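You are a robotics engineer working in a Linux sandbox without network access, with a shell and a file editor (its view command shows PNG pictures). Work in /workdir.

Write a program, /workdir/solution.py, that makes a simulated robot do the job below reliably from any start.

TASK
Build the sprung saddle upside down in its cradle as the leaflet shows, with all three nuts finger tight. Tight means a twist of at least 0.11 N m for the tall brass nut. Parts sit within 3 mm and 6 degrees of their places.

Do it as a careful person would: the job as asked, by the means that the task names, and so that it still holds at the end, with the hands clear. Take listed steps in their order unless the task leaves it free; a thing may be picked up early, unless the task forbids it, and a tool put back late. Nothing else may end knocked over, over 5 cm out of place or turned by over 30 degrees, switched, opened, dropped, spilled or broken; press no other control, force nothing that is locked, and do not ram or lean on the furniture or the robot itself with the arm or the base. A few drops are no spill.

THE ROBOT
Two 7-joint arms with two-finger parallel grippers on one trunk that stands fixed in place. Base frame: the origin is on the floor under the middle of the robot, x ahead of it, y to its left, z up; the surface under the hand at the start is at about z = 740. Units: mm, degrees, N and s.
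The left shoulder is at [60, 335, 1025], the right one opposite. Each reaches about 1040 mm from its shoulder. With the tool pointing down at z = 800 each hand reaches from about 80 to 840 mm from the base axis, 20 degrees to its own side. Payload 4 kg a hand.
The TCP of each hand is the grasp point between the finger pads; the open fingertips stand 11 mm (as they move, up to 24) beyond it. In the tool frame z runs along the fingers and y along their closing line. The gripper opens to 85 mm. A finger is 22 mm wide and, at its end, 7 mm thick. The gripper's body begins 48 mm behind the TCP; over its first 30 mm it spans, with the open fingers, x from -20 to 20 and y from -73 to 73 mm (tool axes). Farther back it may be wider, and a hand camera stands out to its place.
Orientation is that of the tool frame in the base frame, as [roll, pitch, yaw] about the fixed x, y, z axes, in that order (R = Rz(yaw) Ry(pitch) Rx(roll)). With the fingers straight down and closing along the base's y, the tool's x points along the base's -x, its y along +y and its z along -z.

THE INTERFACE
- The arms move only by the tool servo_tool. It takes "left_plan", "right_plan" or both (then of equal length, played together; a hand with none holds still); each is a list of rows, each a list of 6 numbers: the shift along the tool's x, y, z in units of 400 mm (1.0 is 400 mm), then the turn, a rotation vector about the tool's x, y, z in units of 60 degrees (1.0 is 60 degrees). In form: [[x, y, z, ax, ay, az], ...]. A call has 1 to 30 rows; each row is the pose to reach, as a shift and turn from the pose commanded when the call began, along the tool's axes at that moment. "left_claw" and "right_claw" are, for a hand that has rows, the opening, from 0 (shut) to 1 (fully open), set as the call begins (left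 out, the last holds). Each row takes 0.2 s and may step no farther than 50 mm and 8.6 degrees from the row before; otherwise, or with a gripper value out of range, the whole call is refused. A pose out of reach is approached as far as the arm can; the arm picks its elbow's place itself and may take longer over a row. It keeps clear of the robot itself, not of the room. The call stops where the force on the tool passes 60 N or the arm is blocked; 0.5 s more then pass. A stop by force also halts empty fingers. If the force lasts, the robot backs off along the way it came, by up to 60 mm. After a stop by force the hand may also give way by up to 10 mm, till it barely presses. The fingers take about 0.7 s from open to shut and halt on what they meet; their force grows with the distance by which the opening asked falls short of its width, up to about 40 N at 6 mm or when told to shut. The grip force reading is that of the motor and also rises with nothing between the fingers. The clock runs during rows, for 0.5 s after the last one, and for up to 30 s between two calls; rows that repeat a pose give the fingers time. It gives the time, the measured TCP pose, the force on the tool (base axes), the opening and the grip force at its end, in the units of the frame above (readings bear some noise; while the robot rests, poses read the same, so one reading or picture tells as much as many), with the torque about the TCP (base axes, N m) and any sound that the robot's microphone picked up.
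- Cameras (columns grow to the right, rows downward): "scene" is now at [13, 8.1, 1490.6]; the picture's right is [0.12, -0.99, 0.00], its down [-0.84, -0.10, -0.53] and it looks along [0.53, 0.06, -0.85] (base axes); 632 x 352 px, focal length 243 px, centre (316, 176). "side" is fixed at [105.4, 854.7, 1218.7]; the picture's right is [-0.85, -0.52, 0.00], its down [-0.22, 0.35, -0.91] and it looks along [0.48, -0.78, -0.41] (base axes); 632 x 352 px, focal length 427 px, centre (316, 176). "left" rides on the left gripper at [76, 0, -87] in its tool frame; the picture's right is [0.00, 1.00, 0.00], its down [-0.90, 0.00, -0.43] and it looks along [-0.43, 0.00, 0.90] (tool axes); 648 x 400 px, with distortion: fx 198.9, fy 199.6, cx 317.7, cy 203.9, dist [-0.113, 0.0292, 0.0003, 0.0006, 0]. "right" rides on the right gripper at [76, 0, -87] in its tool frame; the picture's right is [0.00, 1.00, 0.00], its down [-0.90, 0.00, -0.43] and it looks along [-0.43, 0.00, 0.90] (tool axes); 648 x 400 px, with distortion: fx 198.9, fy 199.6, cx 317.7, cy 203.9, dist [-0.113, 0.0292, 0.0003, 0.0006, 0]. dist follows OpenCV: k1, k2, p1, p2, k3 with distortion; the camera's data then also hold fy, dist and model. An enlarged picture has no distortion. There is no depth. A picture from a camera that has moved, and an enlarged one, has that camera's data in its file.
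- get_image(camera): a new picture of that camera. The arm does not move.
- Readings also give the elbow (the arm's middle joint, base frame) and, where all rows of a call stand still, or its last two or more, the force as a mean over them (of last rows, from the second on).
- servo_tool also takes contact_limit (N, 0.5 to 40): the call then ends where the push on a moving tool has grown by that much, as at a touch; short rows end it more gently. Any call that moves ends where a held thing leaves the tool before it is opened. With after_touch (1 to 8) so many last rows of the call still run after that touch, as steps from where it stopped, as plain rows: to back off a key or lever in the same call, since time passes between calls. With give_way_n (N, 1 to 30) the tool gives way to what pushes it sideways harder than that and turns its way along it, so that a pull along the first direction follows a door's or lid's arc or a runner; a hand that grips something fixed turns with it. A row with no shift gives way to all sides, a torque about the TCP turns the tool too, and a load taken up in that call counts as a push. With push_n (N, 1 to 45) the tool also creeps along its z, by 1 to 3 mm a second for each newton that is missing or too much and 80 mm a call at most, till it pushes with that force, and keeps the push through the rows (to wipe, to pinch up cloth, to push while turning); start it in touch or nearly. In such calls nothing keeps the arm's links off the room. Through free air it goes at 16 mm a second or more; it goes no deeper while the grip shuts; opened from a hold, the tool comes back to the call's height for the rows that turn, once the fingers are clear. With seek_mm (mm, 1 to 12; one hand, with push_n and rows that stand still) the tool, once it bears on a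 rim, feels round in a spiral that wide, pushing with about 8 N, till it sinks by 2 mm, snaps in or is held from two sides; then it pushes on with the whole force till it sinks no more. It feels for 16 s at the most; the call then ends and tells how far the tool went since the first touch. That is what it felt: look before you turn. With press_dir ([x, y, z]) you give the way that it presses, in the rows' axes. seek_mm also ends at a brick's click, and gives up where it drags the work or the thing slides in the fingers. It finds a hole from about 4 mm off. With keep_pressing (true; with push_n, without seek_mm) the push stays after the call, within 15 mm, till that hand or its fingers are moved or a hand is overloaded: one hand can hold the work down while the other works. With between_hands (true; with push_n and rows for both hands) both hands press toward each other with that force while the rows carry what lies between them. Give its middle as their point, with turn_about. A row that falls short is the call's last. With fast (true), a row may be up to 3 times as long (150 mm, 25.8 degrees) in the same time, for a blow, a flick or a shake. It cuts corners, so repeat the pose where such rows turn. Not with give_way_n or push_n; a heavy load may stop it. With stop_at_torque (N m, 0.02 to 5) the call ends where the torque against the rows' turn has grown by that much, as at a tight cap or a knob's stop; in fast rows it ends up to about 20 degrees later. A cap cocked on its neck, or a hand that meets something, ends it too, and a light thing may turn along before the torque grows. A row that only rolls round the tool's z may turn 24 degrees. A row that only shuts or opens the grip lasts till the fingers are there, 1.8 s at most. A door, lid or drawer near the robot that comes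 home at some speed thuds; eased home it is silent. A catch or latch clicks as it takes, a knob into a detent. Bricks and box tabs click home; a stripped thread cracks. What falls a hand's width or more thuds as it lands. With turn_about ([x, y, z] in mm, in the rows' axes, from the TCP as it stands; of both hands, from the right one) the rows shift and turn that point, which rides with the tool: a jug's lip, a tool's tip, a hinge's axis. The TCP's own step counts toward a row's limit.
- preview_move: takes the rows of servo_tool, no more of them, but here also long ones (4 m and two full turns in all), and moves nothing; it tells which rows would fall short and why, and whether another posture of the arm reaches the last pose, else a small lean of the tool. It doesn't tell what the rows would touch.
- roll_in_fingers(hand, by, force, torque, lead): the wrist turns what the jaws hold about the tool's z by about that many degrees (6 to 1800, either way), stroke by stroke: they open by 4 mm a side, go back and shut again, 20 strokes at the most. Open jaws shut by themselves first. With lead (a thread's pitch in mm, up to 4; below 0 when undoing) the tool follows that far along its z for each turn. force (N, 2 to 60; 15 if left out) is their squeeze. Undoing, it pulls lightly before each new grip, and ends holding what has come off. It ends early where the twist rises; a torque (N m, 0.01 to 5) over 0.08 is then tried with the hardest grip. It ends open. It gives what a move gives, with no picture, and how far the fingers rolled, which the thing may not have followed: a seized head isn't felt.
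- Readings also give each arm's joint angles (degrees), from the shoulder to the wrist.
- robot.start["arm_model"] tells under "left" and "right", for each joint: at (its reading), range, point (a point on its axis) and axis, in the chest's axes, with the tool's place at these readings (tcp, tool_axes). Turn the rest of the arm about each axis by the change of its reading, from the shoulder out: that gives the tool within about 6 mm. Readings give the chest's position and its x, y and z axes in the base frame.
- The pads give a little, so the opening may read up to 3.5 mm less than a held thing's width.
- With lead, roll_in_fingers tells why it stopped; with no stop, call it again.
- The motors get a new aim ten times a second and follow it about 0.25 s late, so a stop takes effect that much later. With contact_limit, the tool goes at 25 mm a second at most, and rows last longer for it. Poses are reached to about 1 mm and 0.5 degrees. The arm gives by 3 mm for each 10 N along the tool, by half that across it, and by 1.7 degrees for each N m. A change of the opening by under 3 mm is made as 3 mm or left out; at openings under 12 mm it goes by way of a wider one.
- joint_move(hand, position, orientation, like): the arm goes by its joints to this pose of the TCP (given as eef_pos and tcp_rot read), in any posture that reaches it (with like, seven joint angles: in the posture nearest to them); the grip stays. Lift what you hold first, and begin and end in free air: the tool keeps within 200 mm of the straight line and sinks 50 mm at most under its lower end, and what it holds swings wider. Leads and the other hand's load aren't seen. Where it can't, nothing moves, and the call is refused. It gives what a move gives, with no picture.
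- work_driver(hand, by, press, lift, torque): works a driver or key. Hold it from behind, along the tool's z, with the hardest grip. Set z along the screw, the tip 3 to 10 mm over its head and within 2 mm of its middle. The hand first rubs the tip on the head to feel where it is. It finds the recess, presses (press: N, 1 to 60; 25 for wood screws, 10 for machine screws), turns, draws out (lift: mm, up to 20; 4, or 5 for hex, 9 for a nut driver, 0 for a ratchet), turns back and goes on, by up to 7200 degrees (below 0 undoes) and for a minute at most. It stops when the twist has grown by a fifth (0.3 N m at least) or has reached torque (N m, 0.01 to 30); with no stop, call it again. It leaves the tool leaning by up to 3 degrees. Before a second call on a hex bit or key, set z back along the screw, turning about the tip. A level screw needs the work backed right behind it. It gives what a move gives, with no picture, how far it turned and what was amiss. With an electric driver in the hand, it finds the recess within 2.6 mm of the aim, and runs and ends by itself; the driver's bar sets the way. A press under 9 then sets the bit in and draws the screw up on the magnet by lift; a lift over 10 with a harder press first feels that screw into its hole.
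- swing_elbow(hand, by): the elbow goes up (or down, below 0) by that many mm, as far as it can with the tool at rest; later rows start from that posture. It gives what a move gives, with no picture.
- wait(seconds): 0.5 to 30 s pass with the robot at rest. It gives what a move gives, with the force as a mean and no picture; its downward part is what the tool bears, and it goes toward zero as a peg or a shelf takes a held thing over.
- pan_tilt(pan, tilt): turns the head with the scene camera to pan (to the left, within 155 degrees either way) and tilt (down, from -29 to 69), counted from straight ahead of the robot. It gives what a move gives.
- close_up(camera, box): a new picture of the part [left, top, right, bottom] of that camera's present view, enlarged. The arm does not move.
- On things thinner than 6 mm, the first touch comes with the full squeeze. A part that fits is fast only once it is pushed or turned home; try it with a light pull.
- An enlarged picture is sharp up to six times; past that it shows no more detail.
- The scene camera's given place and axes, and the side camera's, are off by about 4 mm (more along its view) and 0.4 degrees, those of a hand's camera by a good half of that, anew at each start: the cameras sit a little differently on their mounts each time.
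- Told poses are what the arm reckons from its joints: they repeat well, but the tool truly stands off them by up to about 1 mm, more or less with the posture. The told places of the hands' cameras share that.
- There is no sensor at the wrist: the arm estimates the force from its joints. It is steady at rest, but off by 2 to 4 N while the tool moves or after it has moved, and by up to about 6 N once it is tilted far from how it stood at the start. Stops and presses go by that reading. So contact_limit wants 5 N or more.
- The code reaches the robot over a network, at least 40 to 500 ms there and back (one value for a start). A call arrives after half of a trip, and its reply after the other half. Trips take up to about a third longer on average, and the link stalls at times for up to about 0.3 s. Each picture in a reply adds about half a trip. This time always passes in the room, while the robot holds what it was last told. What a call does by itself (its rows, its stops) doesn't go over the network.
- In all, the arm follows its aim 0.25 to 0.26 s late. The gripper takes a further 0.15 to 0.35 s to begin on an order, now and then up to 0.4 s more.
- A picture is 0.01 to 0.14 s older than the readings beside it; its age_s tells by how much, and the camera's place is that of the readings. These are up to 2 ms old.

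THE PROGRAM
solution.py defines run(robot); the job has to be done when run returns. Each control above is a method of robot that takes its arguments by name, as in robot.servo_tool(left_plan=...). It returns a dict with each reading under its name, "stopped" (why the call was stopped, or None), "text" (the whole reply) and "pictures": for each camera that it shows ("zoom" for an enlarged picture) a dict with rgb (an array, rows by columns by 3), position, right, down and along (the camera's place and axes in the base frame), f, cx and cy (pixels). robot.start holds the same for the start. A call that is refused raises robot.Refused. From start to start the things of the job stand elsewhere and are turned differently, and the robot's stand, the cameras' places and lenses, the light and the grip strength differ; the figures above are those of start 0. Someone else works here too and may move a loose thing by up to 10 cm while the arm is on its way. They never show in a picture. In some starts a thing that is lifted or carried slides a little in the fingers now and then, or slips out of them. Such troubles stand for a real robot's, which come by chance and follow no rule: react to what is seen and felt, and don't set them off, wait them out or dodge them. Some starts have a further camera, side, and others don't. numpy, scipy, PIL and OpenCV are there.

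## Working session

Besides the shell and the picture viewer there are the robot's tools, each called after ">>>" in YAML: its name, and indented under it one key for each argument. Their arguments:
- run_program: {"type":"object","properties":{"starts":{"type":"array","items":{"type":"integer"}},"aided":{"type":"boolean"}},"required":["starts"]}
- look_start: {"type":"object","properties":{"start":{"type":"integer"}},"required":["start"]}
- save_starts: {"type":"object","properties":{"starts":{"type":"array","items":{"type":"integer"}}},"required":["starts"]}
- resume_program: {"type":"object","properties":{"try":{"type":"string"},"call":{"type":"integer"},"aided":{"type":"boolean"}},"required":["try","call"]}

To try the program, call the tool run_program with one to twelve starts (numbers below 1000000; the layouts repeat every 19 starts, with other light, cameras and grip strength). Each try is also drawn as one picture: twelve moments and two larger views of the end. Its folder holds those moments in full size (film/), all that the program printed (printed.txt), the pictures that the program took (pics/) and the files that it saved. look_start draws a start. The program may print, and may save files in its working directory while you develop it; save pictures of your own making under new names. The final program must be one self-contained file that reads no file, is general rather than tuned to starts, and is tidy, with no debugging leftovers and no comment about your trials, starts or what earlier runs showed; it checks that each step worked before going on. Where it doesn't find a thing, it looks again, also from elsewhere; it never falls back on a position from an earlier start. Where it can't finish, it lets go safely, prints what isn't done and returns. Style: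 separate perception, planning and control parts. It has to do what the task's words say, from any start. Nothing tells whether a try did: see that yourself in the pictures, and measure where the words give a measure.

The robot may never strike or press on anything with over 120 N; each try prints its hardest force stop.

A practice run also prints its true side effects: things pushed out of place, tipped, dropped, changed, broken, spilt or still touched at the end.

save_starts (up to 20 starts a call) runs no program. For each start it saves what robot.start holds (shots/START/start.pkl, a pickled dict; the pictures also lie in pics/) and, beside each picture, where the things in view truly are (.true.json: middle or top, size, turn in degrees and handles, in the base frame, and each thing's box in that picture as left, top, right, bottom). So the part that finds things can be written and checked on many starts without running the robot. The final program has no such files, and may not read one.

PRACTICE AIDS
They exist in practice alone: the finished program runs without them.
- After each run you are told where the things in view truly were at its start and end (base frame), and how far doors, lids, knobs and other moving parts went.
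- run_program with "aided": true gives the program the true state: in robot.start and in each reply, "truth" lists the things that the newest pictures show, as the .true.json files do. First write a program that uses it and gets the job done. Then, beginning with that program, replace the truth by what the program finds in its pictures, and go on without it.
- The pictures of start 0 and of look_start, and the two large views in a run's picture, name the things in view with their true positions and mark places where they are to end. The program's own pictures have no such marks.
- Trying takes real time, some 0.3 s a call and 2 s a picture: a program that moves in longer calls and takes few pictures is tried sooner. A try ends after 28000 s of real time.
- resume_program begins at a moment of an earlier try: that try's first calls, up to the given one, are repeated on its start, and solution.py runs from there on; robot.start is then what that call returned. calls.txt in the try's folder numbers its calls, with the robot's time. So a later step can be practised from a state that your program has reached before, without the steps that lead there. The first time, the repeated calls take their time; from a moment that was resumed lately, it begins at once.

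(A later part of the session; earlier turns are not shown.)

View /workdir/runs/009_start0/film.png

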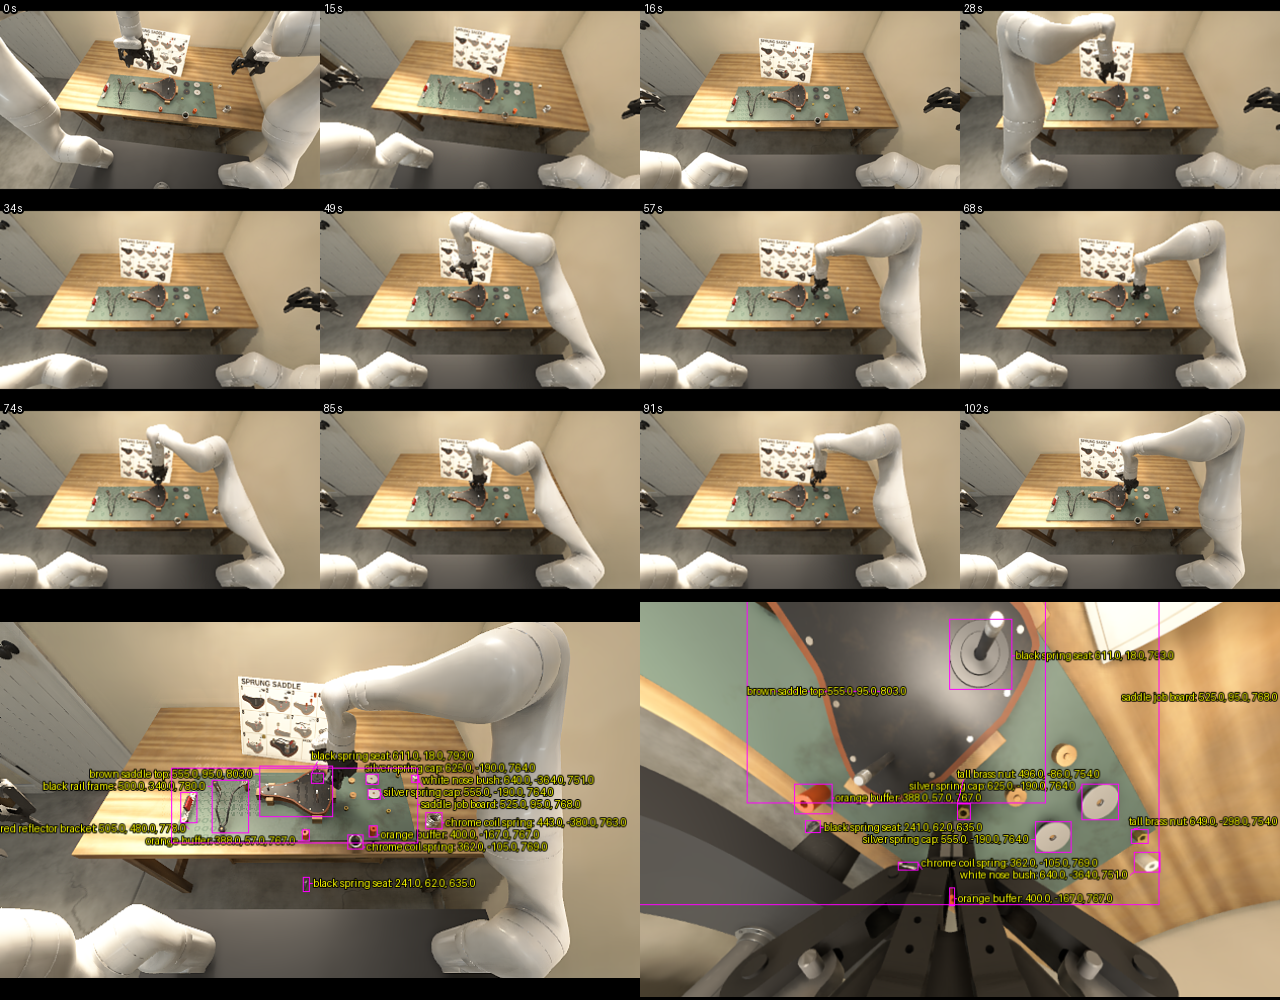

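```bash
cd /workdir; wc -l src/*.py dev/*.py; cat src/a_geometry.py src/b_models.py
```

```text
  247 src/a_geometry.py
  164 src/b_models.py
  212 src/c_fit.py
   79 src/d_scene.py
  327 src/e_plan.py
  137 src/g_control.py
   18 dev/arm.py
   69 dev/base.py
    5 dev/build.py
   49 dev/collect.py
   87 dev/lib.py
   93 dev/mech.py
   13 dev/mont.py
   18 dev/ortho.py
   10 dev/summ.py
   17 dev/t1.py
   10 dev/t2.py
   55 dev/t3.py
   40 dev/t4.py
   34 dev/t5.py
   38 dev/t6.py
    6 dev/t7.py
   17 dev/truthlib.py
 1745 total
import functools
import itertools
import math
from dataclasses import dataclass, field

import cv2
import numpy as np
from scipy.spatial.transform import Rotation

# ======================================================================================
# Geometry: poses and simple solids (mm and degrees throughout)
# ======================================================================================

X, Y, Z = np.eye(3)


def unit(v):
    v = np.asarray(v, float)
    return v / np.maximum(np.linalg.norm(v, axis=-1, keepdims=True), 1e-9)


def turn(axis, degrees=1.0):
    """Rotation matrix for the rotation vector axis * degrees."""
    return cv2.Rodrigues(np.radians(np.asarray(axis, float) * degrees))[0]


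def turn_vector(rotation):
    return Rotation.from_matrix(rotation).as_rotvec(degrees=True)


def angle(a, b):
    return math.degrees(math.atan2(np.linalg.norm(np.cross(a, b)), np.dot(a, b)))


def swing(a, b):
    """The smallest rotation that takes direction a to direction b."""
    axis = np.cross(a, b)
    if np.linalg.norm(axis) < 1e-9:
        axis = np.cross(a, X if abs(unit(a)[0]) < 0.9 else Y)
    return turn(unit(axis), angle(a, b))


def heading(v):
    return math.degrees(math.atan2(v[1], v[0]))


def wrap(degrees, period=360.0):
    return (degrees + period / 2) % period - period / 2


def pose(position=(0, 0, 0), rotation=None):
    matrix = np.eye(4)
    matrix[:3, 3] = position
    if rotation is not None:
        matrix[:3, :3] = rotation
    return matrix


def inverse(matrix):
    return pose(-matrix[:3, :3].T @ matrix[:3, 3], matrix[:3, :3].T)


def carry(matrix, points):
    return np.asarray(points, float) @ matrix[:3, :3].T + matrix[:3, 3]


def shifted(matrix, offset):
    return pose(matrix[:3, 3] + offset, matrix[:3, :3])


def line_samples(a, b, step):
    """Points along a straight edge, and its direction at each."""
    count = max(1, round(np.linalg.norm(b - a) / step))
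    share = (np.arange(count)[:, None] + 0.5) / count
    return a + share * (b - a), np.tile(unit(b - a), (count, 1))


def circle_samples(centre, radius, step):
    count = max(12, round(2 * math.pi * radius / step))
    a = np.linspace(0, 2 * math.pi, count, endpoint=False)
    cos, sin, zero = np.cos(a), np.sin(a), np.zeros(count)
    return centre + radius * np.stack([cos, sin, zero], 1), np.stack([-sin, cos, zero], 1)


def slab_span(start, rate, low, high):
    """Where start + t * rate lies between low and high."""
    rate = np.where(np.abs(rate) < 1e-9, 1e-9, rate)
    a, b = (low - start) / rate, (high - start) / rate
    return np.minimum(a, b), np.maximum(a, b)


class Ring:
    """A cylinder along z, hollow if it has a bore."""

    def __init__(self, diameter, bore, low, high, at=(0, 0)):
        self.outer, self.inner = diameter / 2, bore / 2
        self.low, self.high, self.at = low, high, np.array([*at, 0.0])

    def distance(self, points):
        radial = np.linalg.norm((points - self.at)[:, :2], axis=1) - self.outer
        axial = np.maximum(self.low - points[:, 2], points[:, 2] - self.high)
        return (np.hypot(np.maximum(radial, 0), np.maximum(axial, 0))
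                + np.minimum(np.maximum(radial, axial), 0))

    def hides(self, points, rays, reach):
        p, d = (points - self.at)[:, :2], rays[:, :2]
        enter, leave = slab_span(points[:, 2], rays[:, 2], self.low + 0.02, self.high - 0.02)
        enter, leave = np.maximum(enter, 0), np.minimum(leave, reach)
        a, b = np.maximum((d * d).sum(1), 1e-9), (p * d).sum(1)

        def inside(radius):
            half = np.sqrt(np.maximum(b * b - a * ((p * p).sum(1) - radius ** 2), 0))
            return np.maximum(np.minimum(leave, (half - b) / a)
                              - np.maximum(enter, (-half - b) / a), 0)

        return inside(self.outer - 0.02) - inside(self.inner + 0.02) > 0.05

    def edges(self, eye, step):
        found = [circle_samples(self.at + Z * z, radius, step)
                 for radius in (self.outer, self.inner) if radius for z in (self.low, self.high)]
        to_eye = (eye - self.at) * [1, 1, 0]
        if np.linalg.norm(to_eye) > self.outer and self.high - self.low > step:
            spread = math.degrees(math.acos(self.outer / np.linalg.norm(to_eye)))
            for side in (spread, -spread):
                flank = self.at + turn(Z, side) @ unit(to_eye) * self.outer
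                found.append(line_samples(flank + Z * self.low, flank + Z * self.high, step))
        return found


class Bore(Ring):
    """The rims of a hole in another solid."""

    def __init__(self, diameter, low, high):
        super().__init__(diameter, diameter, low, high)

    def edges(self, eye, step):
        return [circle_samples(Z * z, self.outer, step) for z in (self.low, self.high)]


class Prism:
    """A convex outline, counter-clockwise, drawn out along z."""

    def __init__(self, corners, low, high):
        self.corners = np.array([[*corner, 0.0] for corner in corners])
        self.low, self.high = low, high
        sides = np.cross(unit(np.roll(self.corners, -1, 0) - self.corners), Z)
        self.normals = np.vstack([sides, Z, -Z])
        self.offsets = np.append((sides * self.corners).sum(1), [high, -low])

    def distance(self, points):
        return (points @ self.normals.T - self.offsets).max(1)

    def hides(self, points, rays, reach):
        enter, leave = slab_span(points @ self.normals.T, rays @ self.normals.T,
                                 -1e5, self.offsets - 0.02)
        return np.minimum(leave.min(1), reach) - np.maximum(enter.max(1), 0) > 0.05

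    def edges(self, eye, step):
        found = []
        for a, b in zip(self.corners, np.roll(self.corners, -1, 0)):
            found += [line_samples(a + Z * z, b + Z * z, step) for z in (self.low, self.high)]
            found.append(line_samples(a + Z * self.low, a + Z * self.high, step))
        return found


def box(xs, ys, zs):
    (x0, x1), (y0, y1) = sorted(xs), sorted(ys)
    return Prism([(x0, y0), (x1, y0), (x1, y1), (x0, y1)], *sorted(zs))


class Wire:
    """A round rod bent along a line of points."""

    def __init__(self, path, diameter):
        path = np.array(path, float)
        self.starts, self.spans, self.radius = path[:-1], np.diff(path, axis=0), diameter / 2
        self.squares = (self.spans ** 2).sum(1)

    def distance(self, points):
        offset = points[:, None] - self.starts
        share = np.clip((offset * self.spans).sum(2) / self.squares, 0, 1)
        return np.linalg.norm(offset - share[..., None] * self.spans, axis=2).min(1) - self.radius

    def hides(self, points, rays, reach):
        along_span = points @ self.spans.T - (self.starts * self.spans).sum(1)
        along_ray = (points * rays).sum(1)[:, None] - rays @ self.starts.T
        both = rays @ self.spans.T
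        share = np.clip((along_span - along_ray * both) / np.maximum(self.squares - both ** 2, 1e-6), 0, 1)
        depth = np.clip(share * both - along_ray, 0, reach[:, None])
        apart = (points ** 2).sum(1)[:, None] - 2 * points @ self.starts.T + (self.starts ** 2).sum(1)
        gap = (apart + depth ** 2 + share ** 2 * self.squares
               + 2 * (depth * along_ray - share * along_span - depth * share * both))
        return (gap < (self.radius - 0.15) ** 2).any(1)

    def edges(self, eye, step):
        lengths = np.sqrt(self.squares)
        ends = np.cumsum(lengths)
        run = np.arange(step / 2, ends[-1], step)
        k = np.searchsorted(ends, run)
        points = self.starts[k] + self.spans[k] * (1 - (ends[k] - run) / lengths[k])[:, None]
        tangents = unit(self.spans[k])
        aside = self.radius * unit(np.cross(tangents, eye - points))
        return [(points + aside, tangents), (points - aside, tangents)]


class Lines:
    """Bare straight edges."""

    def __init__(self, lines):
        self.lines = np.array(lines, float)

    def hides(self, points, rays, reach):
        return np.zeros(len(points), bool)

    def edges(self, eye, step):
        return [line_samples(a, b, step) for a, b in self.lines]


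def edge_points(solids, step):
    return np.vstack([edge[0] for solid in solids for edge in solid.edges(np.zeros(3), step)])


@dataclass
class Body:
    """Solids that stand at a pose; the gripper keeps at least the margin away from them."""
    solids: list
    at: np.ndarray = field(default_factory=pose)
    margin: float = 2.0

    def distance(self, points):
        local = carry(inverse(self.at), points)
        return np.min([solid.distance(local) for solid in self.solids], axis=0)

    def hides(self, points, eye):
        local = carry(inverse(self.at), points)
        rays = carry(inverse(self.at), eye) - local
        reach = np.linalg.norm(rays, axis=1)
        return np.any([solid.hides(local, rays / reach[:, None], reach) for solid in self.solids], axis=0)

    def outline(self, eye, step, others=()):
        """Points and tangents, in the base frame, of the edges that can be seen from eye."""
        local_eye = carry(inverse(self.at), eye)
        edges = [edge for solid in self.solids for edge in solid.edges(local_eye, step)]
        points = carry(self.at, np.vstack([edge[0] for edge in edges]))
        tangents = np.vstack([edge[1] for edge in edges]) @ self.at[:3, :3].T
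        seen = ~np.any([body.hides(points, eye) for body in (self, *others)], axis=0)
        return points[seen], tangents[seen]
# ======================================================================================
# Models: the parts, the job board and the gripper
# ======================================================================================

HOLE = 9.6


@dataclass(frozen=True, eq=False)
class Kind:
    """A kind of part, modelled about its own z axis as it sits in the finished saddle."""
    name: str
    solids: list
    width: float            # between the finger pads
    low: float
    high: float
    grip: tuple             # the point that goes between the pads
    bites: tuple            # how far the fingertips may reach past that point, best first
    period: float = 0.0     # it looks the same after this turn about z; 0 if it is round
    two_ended: bool = False
    hull: list = None       # simpler solids that enclose it
    flats: tuple = None     # the turns about z at which the pads lie flat on it; None for any

    @property
    def keyed(self):
        """Whether it fits only at one turn about z."""
        return self.period == 360 and not self.two_ended

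    def rim(self):
        return edge_points(self.hull or self.solids, 4)

    def depth(self, rotation):
        """How far its lowest point lies under its origin."""
        return -(self.rim @ rotation[2]).min()


def hexagon(across):
    return [across / math.sqrt(3) * turn(Z, a)[:2, 0] for a in range(30, 390, 60)]


def coil():
    turns = np.linspace(-2.5, 2.5, 91)
    rise = np.sign(turns) * np.interp(np.abs(turns), (0, 1, 1.5, 2, 2.5), (0, 10, 15.2, 18.8, 20.2))
    return Wire([turn(Z, 360 * t) @ X * -18.25 + Z * z for t, z in zip(turns, rise)], 4.9)


def rail(side):
    bends = [(-165, 5.9, -27.8), (-150, 12, -27.4), (-118, 21.5, 3.4), (-50, 21.5, 3.4), (-20, 41, 2.5)]
    return Wire([(x, side * y, z) for x, y, z in bends], 6.8)


SEAT = Kind("spring seat", [Ring(46, HOLE, -4, 0), Ring(29.6, HOLE, 0, 4)], 46, -4, 4, (0, 0, -2), (3, 0.8))
CAP = Kind("spring cap", [Ring(46, HOLE, 0.5, 3.5), Ring(29.6, HOLE, -3.5, 0.5)], 46, -3.5, 3.5, (0, 0, 2), (7, 3.5))
BUFFER = Kind("buffer", [Ring(23, HOLE, -18, 18)], 23, -18, 18, (0, 0, 5), (9, 5), two_ended=True)
BUSH = Kind("nose bush", [Ring(22, HOLE, -11, 11)], 22, -11, 11, (0, 0, 2), (8, 4), two_ended=True)
SPRING = Kind("coil spring", [coil()], 42, -23, 23, (0, 0, 5), (12, 6), 360, True, [Ring(42, 32, -23, 23)])
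NUT = Kind("nut", [Prism(hexagon(14), -5.5, 5.5), Bore(8.4, -5.5, 5.5)], 14, -5.5, 5.5, (0, 0, 0), (3.5, 2),
           60, True, flats=tuple(range(30, 360, 60)))
FRAME = Kind("rail frame", [Ring(23, HOLE, 0, 3.4, (0, -55)), Ring(23, HOLE, 0, 3.4, (0, 55)),
                            Ring(23, HOLE, -31, -27.6, (-176, 0)), rail(1), rail(-1)],
             50, -31, 7, (-78, 0, 3.4), (10, 6), 360, flats=(0, 180))
BRACKET = Kind("reflector bracket", [Ring(22.8, HOLE, 0, 3, (-55, 0)), Ring(22.8, HOLE, 0, 3, (55, 0)),
                                     box((-46.8, 46.8), (-11.5, 3.9), (0, 3)),
                                     box((-25.8, 25.8), (-6.5, -1.6), (3, 34)),
                                     box((-23.3, 23.3), (-11.8, -6.5), (7.3, 32.4))],
               10, 0, 34, (0, -6.7, 22), (10,), 360, flats=(0, 180))

# The job board's frame has its origin in the middle of its top; the saddle's nose points along y.
TABLE_HEIGHT, BOARD_THICKNESS = 740.0, 9.0
TABLE = box((-200, 600), (-720, 720), (-60, -BOARD_THICKNESS))
WALLS = [box((-600, 800), (side * 740, side * 900), (-60, 900)) for side in (1, -1)]
SLAB = box((-150, 150), (-410, 410), (-BOARD_THICKNESS, 0))
RESTS = [(SEAT, pose((30, -210, 16))), (SEAT, pose((100, -210, 16))),
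         (CAP, pose((30, -285, 15.5))), (CAP, pose((100, -285, 15.5))),
         (FRAME, pose((63, 245, 44))), (BRACKET, pose((-20, 385, 12)))]
PEDESTALS = [Ring(20, 0, 0, height, (x, y)) for x, y, height in (
    (30, -210, 12), (100, -210, 12), (30, -285, 12), (100, -285, 12),
    (63, 190, 44), (63, 300, 44), (-113, 245, 13), (-75, 385, 12), (35, 385, 12))]
CRADLE = [box(xs, ys, (0, 32)) for xs, ys in (
    ((0, 60), (-144, -132)), ((-86, -74), (-95, -61)), ((134, 146), (-95, -61)),
    ((-8, 4), (77, 101)), ((56, 68), (77, 101)), ((15, 45), (131, 143)))]
DECK = 39.0


def mirrored(half):
    return [(30 + x, y) for x, y in half] + [(30 - x, y) for x, y in reversed(half)]


SHELL = [Prism(mirrored([(38, -130), (75, -119), (98, -101), (102.5, -78), (99, -60), (44, 8)]), 0, DECK),
         Prism(mirrored([(44, 8), (27, 58)]), 0, DECK),
         Prism(mirrored([(27, 58), (22, 112), (12, 130)]), 0, DECK)]
RIVETS = [Ring(5.5, 0, DECK + 0.9, DECK + 1, at) for at in (
    (-11.8, -117.5), (36.4, -119.1), (84.1, -113.7), (120.3, -86.5), (105.2, -42.5), (74.1, -5.5), (53.9, 38.0),
    (44.9, 85.4), (23.5, 119.2), (14.0, 72.8), (2.1, 26.0), (-22.3, -15.1), (-52.1, -53.1), (-55.8, -98.2))]
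STUD_TIPS = np.array([(-25, -78, 108.7), (85, -78, 108.7), (30, 98, 74.8)])
STUDS = [Ring(8, 0, DECK, z, (x, y)) for x, y, z in STUD_TIPS]


def stud_end(x=0.0, y=0.0, z=0.0):
    """The bright, threaded end of a stud."""
    return [Ring(6, 0, z - 0.05, z, (x, y)), Ring(7.9, 0, z - 12, z - 2, (x, y))]


LANDMARKS = RIVETS + [solid for tip in STUD_TIPS for solid in stud_end(*tip)]
LEAFLET_LEAN = 27.0
LEAFLET = box((0, 1), (-210, 210), (0, 297))
LEAFLET_STAND = box((0, 180), (-210, 210), (0, 297))


@dataclass(frozen=True, eq=False)
class Step:
    """One part of the leaflet: the studs that it goes on, and its place on the saddle."""
    kind: Kind
    studs: tuple
    height: float
    yaw: float = 0.0

    @property
    def place(self):
        x, y, _ = STUD_TIPS[list(self.studs[:2])].mean(0)
        return pose((x, y, DECK + self.height), turn(Z, self.yaw))

    def __str__(self):
        where = ("on the near rear stud", "on the far rear stud", "on the nose stud")
        return f"{self.kind.name} {where[self.studs[0]] if len(self.studs) == 1 else 'on its studs'}"


STEPS = [*(Step(kind, (stud,), height) for kind, height in ((SEAT, 4), (BUFFER, 26), (SPRING, 27), (CAP, 49.5))
           for stud in (1, 0)),
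         Step(BUSH, (2,), 11), Step(FRAME, (0, 1, 2), 53, -90), Step(BRACKET, (0, 1), 56.5),
         Step(NUT, (1,), 65), Step(NUT, (0,), 65), Step(NUT, (2,), 31)]

# The gripper, in the tool frame.
PALM = -48.0
FULL_OPENING = 85.0
HOUSING = [Ring(76, 0, -140, -80), Ring(95, 0, -330, -140), box((-15, 15), (-73, 73), (-105, -80)),
           box((40, 99), (-19, 19), (-125, -77)), box((-55, -28), (-20, 20), (-124, -78)),
           box((0, 85), (-48, 48), (-205, -150))]


def fingertip(opening):
    """How far the fingertips stand beyond the TCP; each finger swings on a link."""
    return math.sqrt(57.5 ** 2 - (opening / 2 - 5.7) ** 2) - 33


def fingers(opening):
    half, tip = opening / 2, fingertip(opening)
    widest = max(65, half + 31)
    solids = [box((-20, 20), (-widest, widest), (-80, PALM))]
    for side in (1, -1):
        for depth, inner, outer, back, front in (
                (11, half, half + 7, tip - 37.5, tip), (8, half + 6, half + 13, tip - 38, tip - 6),
                (14, half + 1, half + 31, tip - 52, tip - 38), (19, half + 1, max(52, half + 31), PALM, tip - 52)):
            solids.append(box((-depth, depth), (side * inner, side * outer), (back, front)))
    return solids


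def pad_edges(opening):
    """The edges of the finger pads that the hand's camera sees."""
    half, tip = opening / 2, fingertip(opening)
    lines = [[(11, 1.5, -34), (11, 1.5, -3)], [(11, 6.7, -34), (11, 6.7, -3)],
             [(11, 2.2, -3.1), (11, 6.2, -3.1)], [(11, 2.2, -37.35), (11, 6.2, -37.35)],
             [(-8, 0, 0.2), (8, 0, 0.2)], [(-10.9, 0, -25), (-10.9, 0, -3)]]
    return [Lines((np.array(lines) + (0, half, tip)) * (1, side, 1)) for side in (1, -1)]
```

```bash
cd /workdir; cat src/c_fit.py src/d_scene.py
```

```text
# ======================================================================================
# Perception: pictures, and fitting the edges of a model to them
# ======================================================================================


def told_pose(picture):
    axes = np.stack([picture["right"], picture["down"], picture["along"]], 1)
    return pose(picture["position"], Rotation.from_matrix(axes).as_matrix())


class View:
    """An undistorted picture from a camera that sits on a mount on its carrier (tool or head)."""

    BINS = 12

    def __init__(self, picture, carrier, mount, screens=()):
        self.rgb = picture["rgb"]
        self.f, self.centre = picture["f"], np.array([picture["cx"], picture["cy"]]) - 0.5
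        self.carrier, self.mount, self.screens = carrier, mount, list(screens)
        tones = cv2.GaussianBlur(np.log(self.rgb.astype(np.float32) + 30), (0, 0), 1.0)
        grey = tones.mean(2, keepdims=True)
        tones = grey + 2 * (tones - grey)
        self.slopes = [cv2.Sobel(tones, cv2.CV_32F, *order, scale=1 / 8) for order in ((1, 0), (0, 1))]
        self.grain = max(0.004, 3 * float(np.median(np.linalg.norm(self.slopes[0], axis=2))))
        self._maps = {}

    @property
    def at(self):
        return self.carrier @ self.mount

    @property
    def eye(self):
        return self.at[:3, 3]

    def pixels(self, points):
        local = carry(inverse(self.at), points)
        return self.f * local[..., :2] / np.maximum(local[..., 2:], 1.0) + self.centre

    def rays(self, pixels):
        flat = (np.asarray(pixels, float) - self.centre) / self.f
        return unit(np.concatenate([flat, np.ones_like(flat[..., :1])], -1)) @ self.at[:3, :3].T

    def on_level(self, pixels, z):
        rays = self.rays(pixels)
        return self.eye + rays * ((z - self.eye[2]) / rays[..., 2:])

    def inside(self, pixels, margin=3):
        return ((pixels >= margin) & (pixels < np.array(self.rgb.shape[1::-1]) - 1 - margin)).all(-1)

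    def mm_per_pixel(self, point):
        return carry(inverse(self.at), point)[2] / self.f

    def outline(self, body, step, others=()):
        """Visible edge points of a body, their pixels and their normals in the picture."""
        points, tangents = body.outline(self.eye, step, [*self.screens, *others])
        pixels = self.pixels(points)
        along = self.pixels(points + 0.1 * tangents) - pixels
        keep = self.inside(pixels) & (np.linalg.norm(along, axis=1) * self.mm_per_pixel(body.at[:3, 3]) > 0.025)
        return points[keep], pixels[keep], unit(along[keep])[:, ::-1] * [1, -1]

    def strength(self, across, along):
        """From 0 to 1: how plainly the slopes across and along a line speak for an edge on it."""
        clear = np.maximum(np.linalg.norm(across, axis=-1) - 1.5 * np.linalg.norm(along, axis=-1), 0)
        return clear ** 2 / (clear ** 2 + (2 * self.grain) ** 2)

    def edge_maps(self, slack):
        """For each direction of the normal, the strength of edges within slack pixels."""
        if slack not in self._maps:
            gx, gy = self.slopes
            maps = []
            for a in np.arange(self.BINS) * math.pi / self.BINS:
                cos, sin = np.float32(math.cos(a)), np.float32(math.sin(a))
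                edges = self.strength(gx * cos + gy * sin, gy * cos - gx * sin)
                edges = cv2.dilate(cv2.blur(edges, (3, 3)), np.ones((2 * slack + 1,) * 2, np.uint8))
                maps.append(cv2.blur(edges, (slack | 1,) * 2))
            self._maps[slack] = np.array(maps)
        return self._maps[slack]

    def nearest_edges(self, pixels, normals, reach):
        """Offset along each normal to the likeliest edge within reach pixels, and its strength."""
        steps = np.arange(-math.ceil(reach) - 1, math.ceil(reach) + 2, dtype=float)
        tangents = normals[:, ::-1] * [1, -1]
        line = pixels[:, None] + steps[:, None] * normals[:, None]
        gx, gy = (sum(cv2.remap(slope, (line + side * tangents[:, None]).astype(np.float32), None,
                                cv2.INTER_LINEAR) for side in (-1.5, 0, 1.5)) / 3 for slope in self.slopes)
        nx, ny = normals[:, None, :1], normals[:, None, 1:]
        across = gx * nx + gy * ny
        size = np.linalg.norm(across, axis=2)
        strength = self.strength(across, gy * nx - gx * ny)[:, 1:-1]
        before, here, after = size[:, :-2], size[:, 1:-1], size[:, 2:]
        peak = (here >= before) & (here > after)
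        offsets = steps[1:-1] + np.clip(0.5 * (before - after) / np.minimum(before - 2 * here + after, -1e-9), -0.5, 0.5)
        best = (peak * strength * here ** 0.25 / (1 + (2 * offsets / reach) ** 2)).argmax(1)
        rows = np.arange(len(best))
        return offsets[rows, best], (peak * strength)[rows, best]


@dataclass
class Fit:
    at: np.ndarray
    score: float


def sample_step(views, solids, at, count):
    """The spacing that puts about so many points on the edges that one view shows."""
    points, _ = Body(solids, at).outline(views[0].eye, 2.0)
    return float(np.clip(2.0 * len(points) / count, 0.3, 25.0))


def search(views, solids, guesses, shifts, others=(), keep=3):
    """Tries every guessed pose at every shift, and gives the best few."""
    spacing = np.sort(np.linalg.norm(shifts - shifts[len(shifts) // 2], axis=1))[1]
    step = sample_step(views, solids, guesses[0], 110)
    found = []
    for guess in guesses:
        total, count = np.zeros(len(shifts)), 0
        for view in views:
            points, _, normals = view.outline(Body(solids, guess), step, others)
            slack = max(1, round(0.5 * spacing / view.mm_per_pixel(guess[:3, 3])))
            bins = np.round(np.arctan2(normals[:, 1], normals[:, 0]) / math.pi * View.BINS).astype(int) % View.BINS
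            pixels = np.round(view.pixels(points + shifts[:, None])).astype(int)
            inside = view.inside(pixels, 0)
            pixels[~inside] = 0
            total += (view.edge_maps(slack)[bins, pixels[..., 1], pixels[..., 0]] * inside).sum(1)
            count += len(points)
        total /= count + 10
        for _ in range(keep):
            best = total.argmax()
            found.append(Fit(shifted(guess, shifts[best]), total[best]))
            total[np.linalg.norm(shifts - shifts[best], axis=1) < 2.5 * spacing] = 0
    return sorted(found, key=lambda fit: -fit.score)[:keep]


def edge_equations(view, body, step, reach, others):
    """Per edge point: its offset in mm, how a shift and turn of the body changes that, its weight."""
    points, pixels, normals = view.outline(body, step, others)
    if not len(points):
        return points, np.zeros(0), np.zeros((0, 3)), np.zeros(0)
    scale = view.mm_per_pixel(body.at[:3, 3])
    reach = max(reach / scale, 2.0)
    offsets, strength = view.nearest_edges(pixels, normals, reach)
    local = carry(inverse(view.at), points)
    slope = np.column_stack([normals, -(normals * local[:, :2]).sum(1) / local[:, 2]])
    slope = (slope * view.f * scale / local[:, 2:]) @ view.at[:3, :3].T
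    return points, offsets * scale, slope, strength / (1 + (3 * offsets / reach) ** 2) ** 2


def motion_rows(points, slope, frame):
    """How the offsets change with a shift (mm) along and a turn (degrees) about a frame's axes."""
    axes = frame[:3, :3]
    return np.hstack([slope @ axes, np.cross(points - frame[:3, 3], slope) @ axes * math.pi / 180])


EDGE_NOISE = 0.4


def refine(views, solids, guess, doubt, others=(), reaches=(2.0, 2.0, 1.2, 1.2, 0.7, 0.7, 0.5, 0.5), axes=None):
    """Moves a model onto the edges; doubt tells how far it may shift along and turn about the axes."""
    axes = np.eye(3) if axes is None else axes
    stiffness = np.diag(1 / np.square(doubt))
    step = sample_step(views, solids, guess, 300)
    change, at, score = np.zeros(6), guess, 0.0
    for reach in reaches:
        normal, pull, weights = stiffness.copy(), -stiffness @ change, []
        for view in views:
            points, offsets, slope, weight = edge_equations(view, Body(solids, at), step, reach, others)
            rows = motion_rows(points, slope, pose(at[:3, 3], axes))
            normal += rows.T @ (rows * weight[:, None]) / EDGE_NOISE ** 2
            pull += rows.T @ (offsets * weight) / EDGE_NOISE ** 2
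            weights.append(np.sqrt(weight))
        change += np.linalg.solve(normal, pull)
        at = pose(guess[:3, 3] + axes @ change[:3], turn(axes @ change[3:]) @ guess[:3, :3])
        weights = np.concatenate(weights)
        score = weights.sum() / (len(weights) + 10)
    return Fit(at, float(score))


def calibrate(views, solids, guess, doubt, known, reach):
    """Finds a camera's mount from views of a model at rest and from (view, body) pairs whose
    body stands at a known pose. Gives the mount and the model's fit."""
    stiffness = np.diag(1 / np.square([*doubt, 3, 3, 3, 0.3, 0.3, 0.3]))
    first = views[0].mount
    change, at, mount, score = np.zeros(12), guess, first, 0.0
    for share in (1, 1, 0.8, 0.8, 0.6, 0.6, 0.5, 0.5, 0.4, 0.4):
        normal, pull, weights = stiffness.copy(), -stiffness @ change, []
        for view, body in [*((view, None) for view in views), *known]:
            view.mount = mount
            scale = view.mm_per_pixel((body.at if body else at)[:3, 3])
            points, offsets, slope, weight = edge_equations(
                view, body or Body(solids, at), max(1.0, 2 * scale), reach * share * scale, ())
            rows = np.hstack([motion_rows(points, slope, pose(at[:3, 3])) * (body is None),
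                              -motion_rows(points, slope, view.at)])
            normal += rows.T @ (rows * weight[:, None]) / scale ** 2
            pull += rows.T @ (offsets * weight) / scale ** 2
            weights += [] if body else [np.sqrt(weight)]
        change += np.linalg.solve(normal, pull)
        at = pose(guess[:3, 3] + change[:3], turn(change[3:6]) @ guess[:3, :3])
        mount = first @ pose(change[6:9], turn(change[9:]))
        score = np.concatenate(weights).mean()
    return mount, Fit(at, float(score))


def remount(view, seen, true):
    """The camera's mount at which a body that it sees at one pose would stand at its true pose."""
    return inverse(view.carrier) @ true @ inverse(seen) @ view.at


def grid(reach, spacing, axes=(X, Y)):
    """Shifts that fill a line, a disc or a ball, the null shift in the middle."""
    steps = np.arange(-(reach // spacing), reach // spacing + 1) * spacing
    shifts = np.array(list(itertools.product(steps, repeat=len(axes)))) @ np.array(axes)
    return shifts[np.linalg.norm(shifts, axis=1) <= reach + 1e-6]
# ======================================================================================
# Perception: where the board, the saddle and the parts are
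# ======================================================================================


@dataclass(eq=False)
class Part:
    kind: Kind
    at: np.ndarray
    located: bool = False   # seen from near by, not only from afar

    @property
    def body(self):
        return Body(self.kind.solids, self.at)

    @property
    def tilt(self):
        return angle(self.at[:3, 2], Z)


class Scene:
    """What is known of the table at present."""

    def __init__(self, board):
        self.board = self.saddle = board
        self.leaflet = None
        self.loose, self.fitted = [], []

    def fixtures(self):
        bodies = [Body([TABLE], self.board, 1.0), Body([SLAB], self.board, 1.0),
                  Body(SHELL, self.saddle, 1.0), *(Body([stud], self.saddle) for stud in STUDS),
                  *(Body([solid], self.board, 1.5) for solid in CRADLE + PEDESTALS),
                  *(Body([wall], self.board, 25.0) for wall in WALLS)]
        if self.leaflet is not None:
            bodies.append(Body([LEAFLET_STAND], self.leaflet, 12.0))
        return bodies

    def bodies(self, without=None):
        return self.fixtures() + [
            Body(part.kind.hull or part.kind.solids, part.at, 0.5 if part in self.fitted else 3.0 if part.located else 8.0)
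            for part in self.loose + self.fitted if part is not without]

    def neighbours(self, point, without=None):
        """The bodies that may hide something near a point."""
        return [Body(part.kind.hull or part.kind.solids, part.at) for part in self.loose + self.fitted
                if part is not without and part.located and np.linalg.norm(part.at[:3, 3] - point) < 130]


def find_pads(view, opening):
    """The mount of a hand's camera as its own finger pads tell it, and how well they match."""
    solids = pad_edges(opening)
    guess = search([view], solids, [view.carrier], grid(7, 1, (X, Y, Z)))[0]
    fit = refine([view], solids, guess.at, (2, 2, 2, 0.2, 0.2, 0.2), reaches=(1, 1, 0.7, 0.7, 0.5, 0.5))
    return remount(view, fit.at, view.carrier), fit.score


def find_saddle(views, guess, pads):
    """The saddle's pose and the camera's mount, from views all round and views of the pads."""
    guesses = [guess @ pose(rotation=turn(Z, yaw)) for yaw in (-1.5, 0, 1.5)]
    rough = search(views, LANDMARKS, guesses, grid(18, 2, (X, Y, Z)))[0]
    return calibrate(views, LANDMARKS, rough.at, (3, 3, 3, 0.05, 0.05, 1), pads, 4)


def find_studs(view, saddle, studs, others):
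    """The saddle's pose, made exact at these studs."""
    middle = STUD_TIPS[list(studs)].mean(0)
    solids = [solid for stud in studs for solid in stud_end(*STUD_TIPS[stud] - middle)]
    rough = search([view], solids, [saddle @ pose(middle)], grid(5, 0.5), others)[0]
    fit = refine([view], solids, rough.at, (2, 2, 0.1, 0.01, 0.01, 0.5 if len(studs) > 1 else 0.01),
                 others, reaches=(0.8, 0.8, 0.6, 0.5, 0.5))
    return Fit(fit.at @ pose(-middle), fit.score)


def find_held(view, kind, expected):
    """The pose of the part between the fingers."""
    axes = view.carrier[:3, :3]
    rough = search([view], kind.solids, [expected], grid(6, 0.75, (axes[:, 0], axes[:, 2])))[0]
    spin = 0.3 if kind.flats else 8
    return refine([view], kind.solids, rough.at, (1, 0.3, 1, 0.3, 2, spin), axes=axes, reaches=(1.2, 1.2, 0.8, 0.8, 0.5, 0.5))
```

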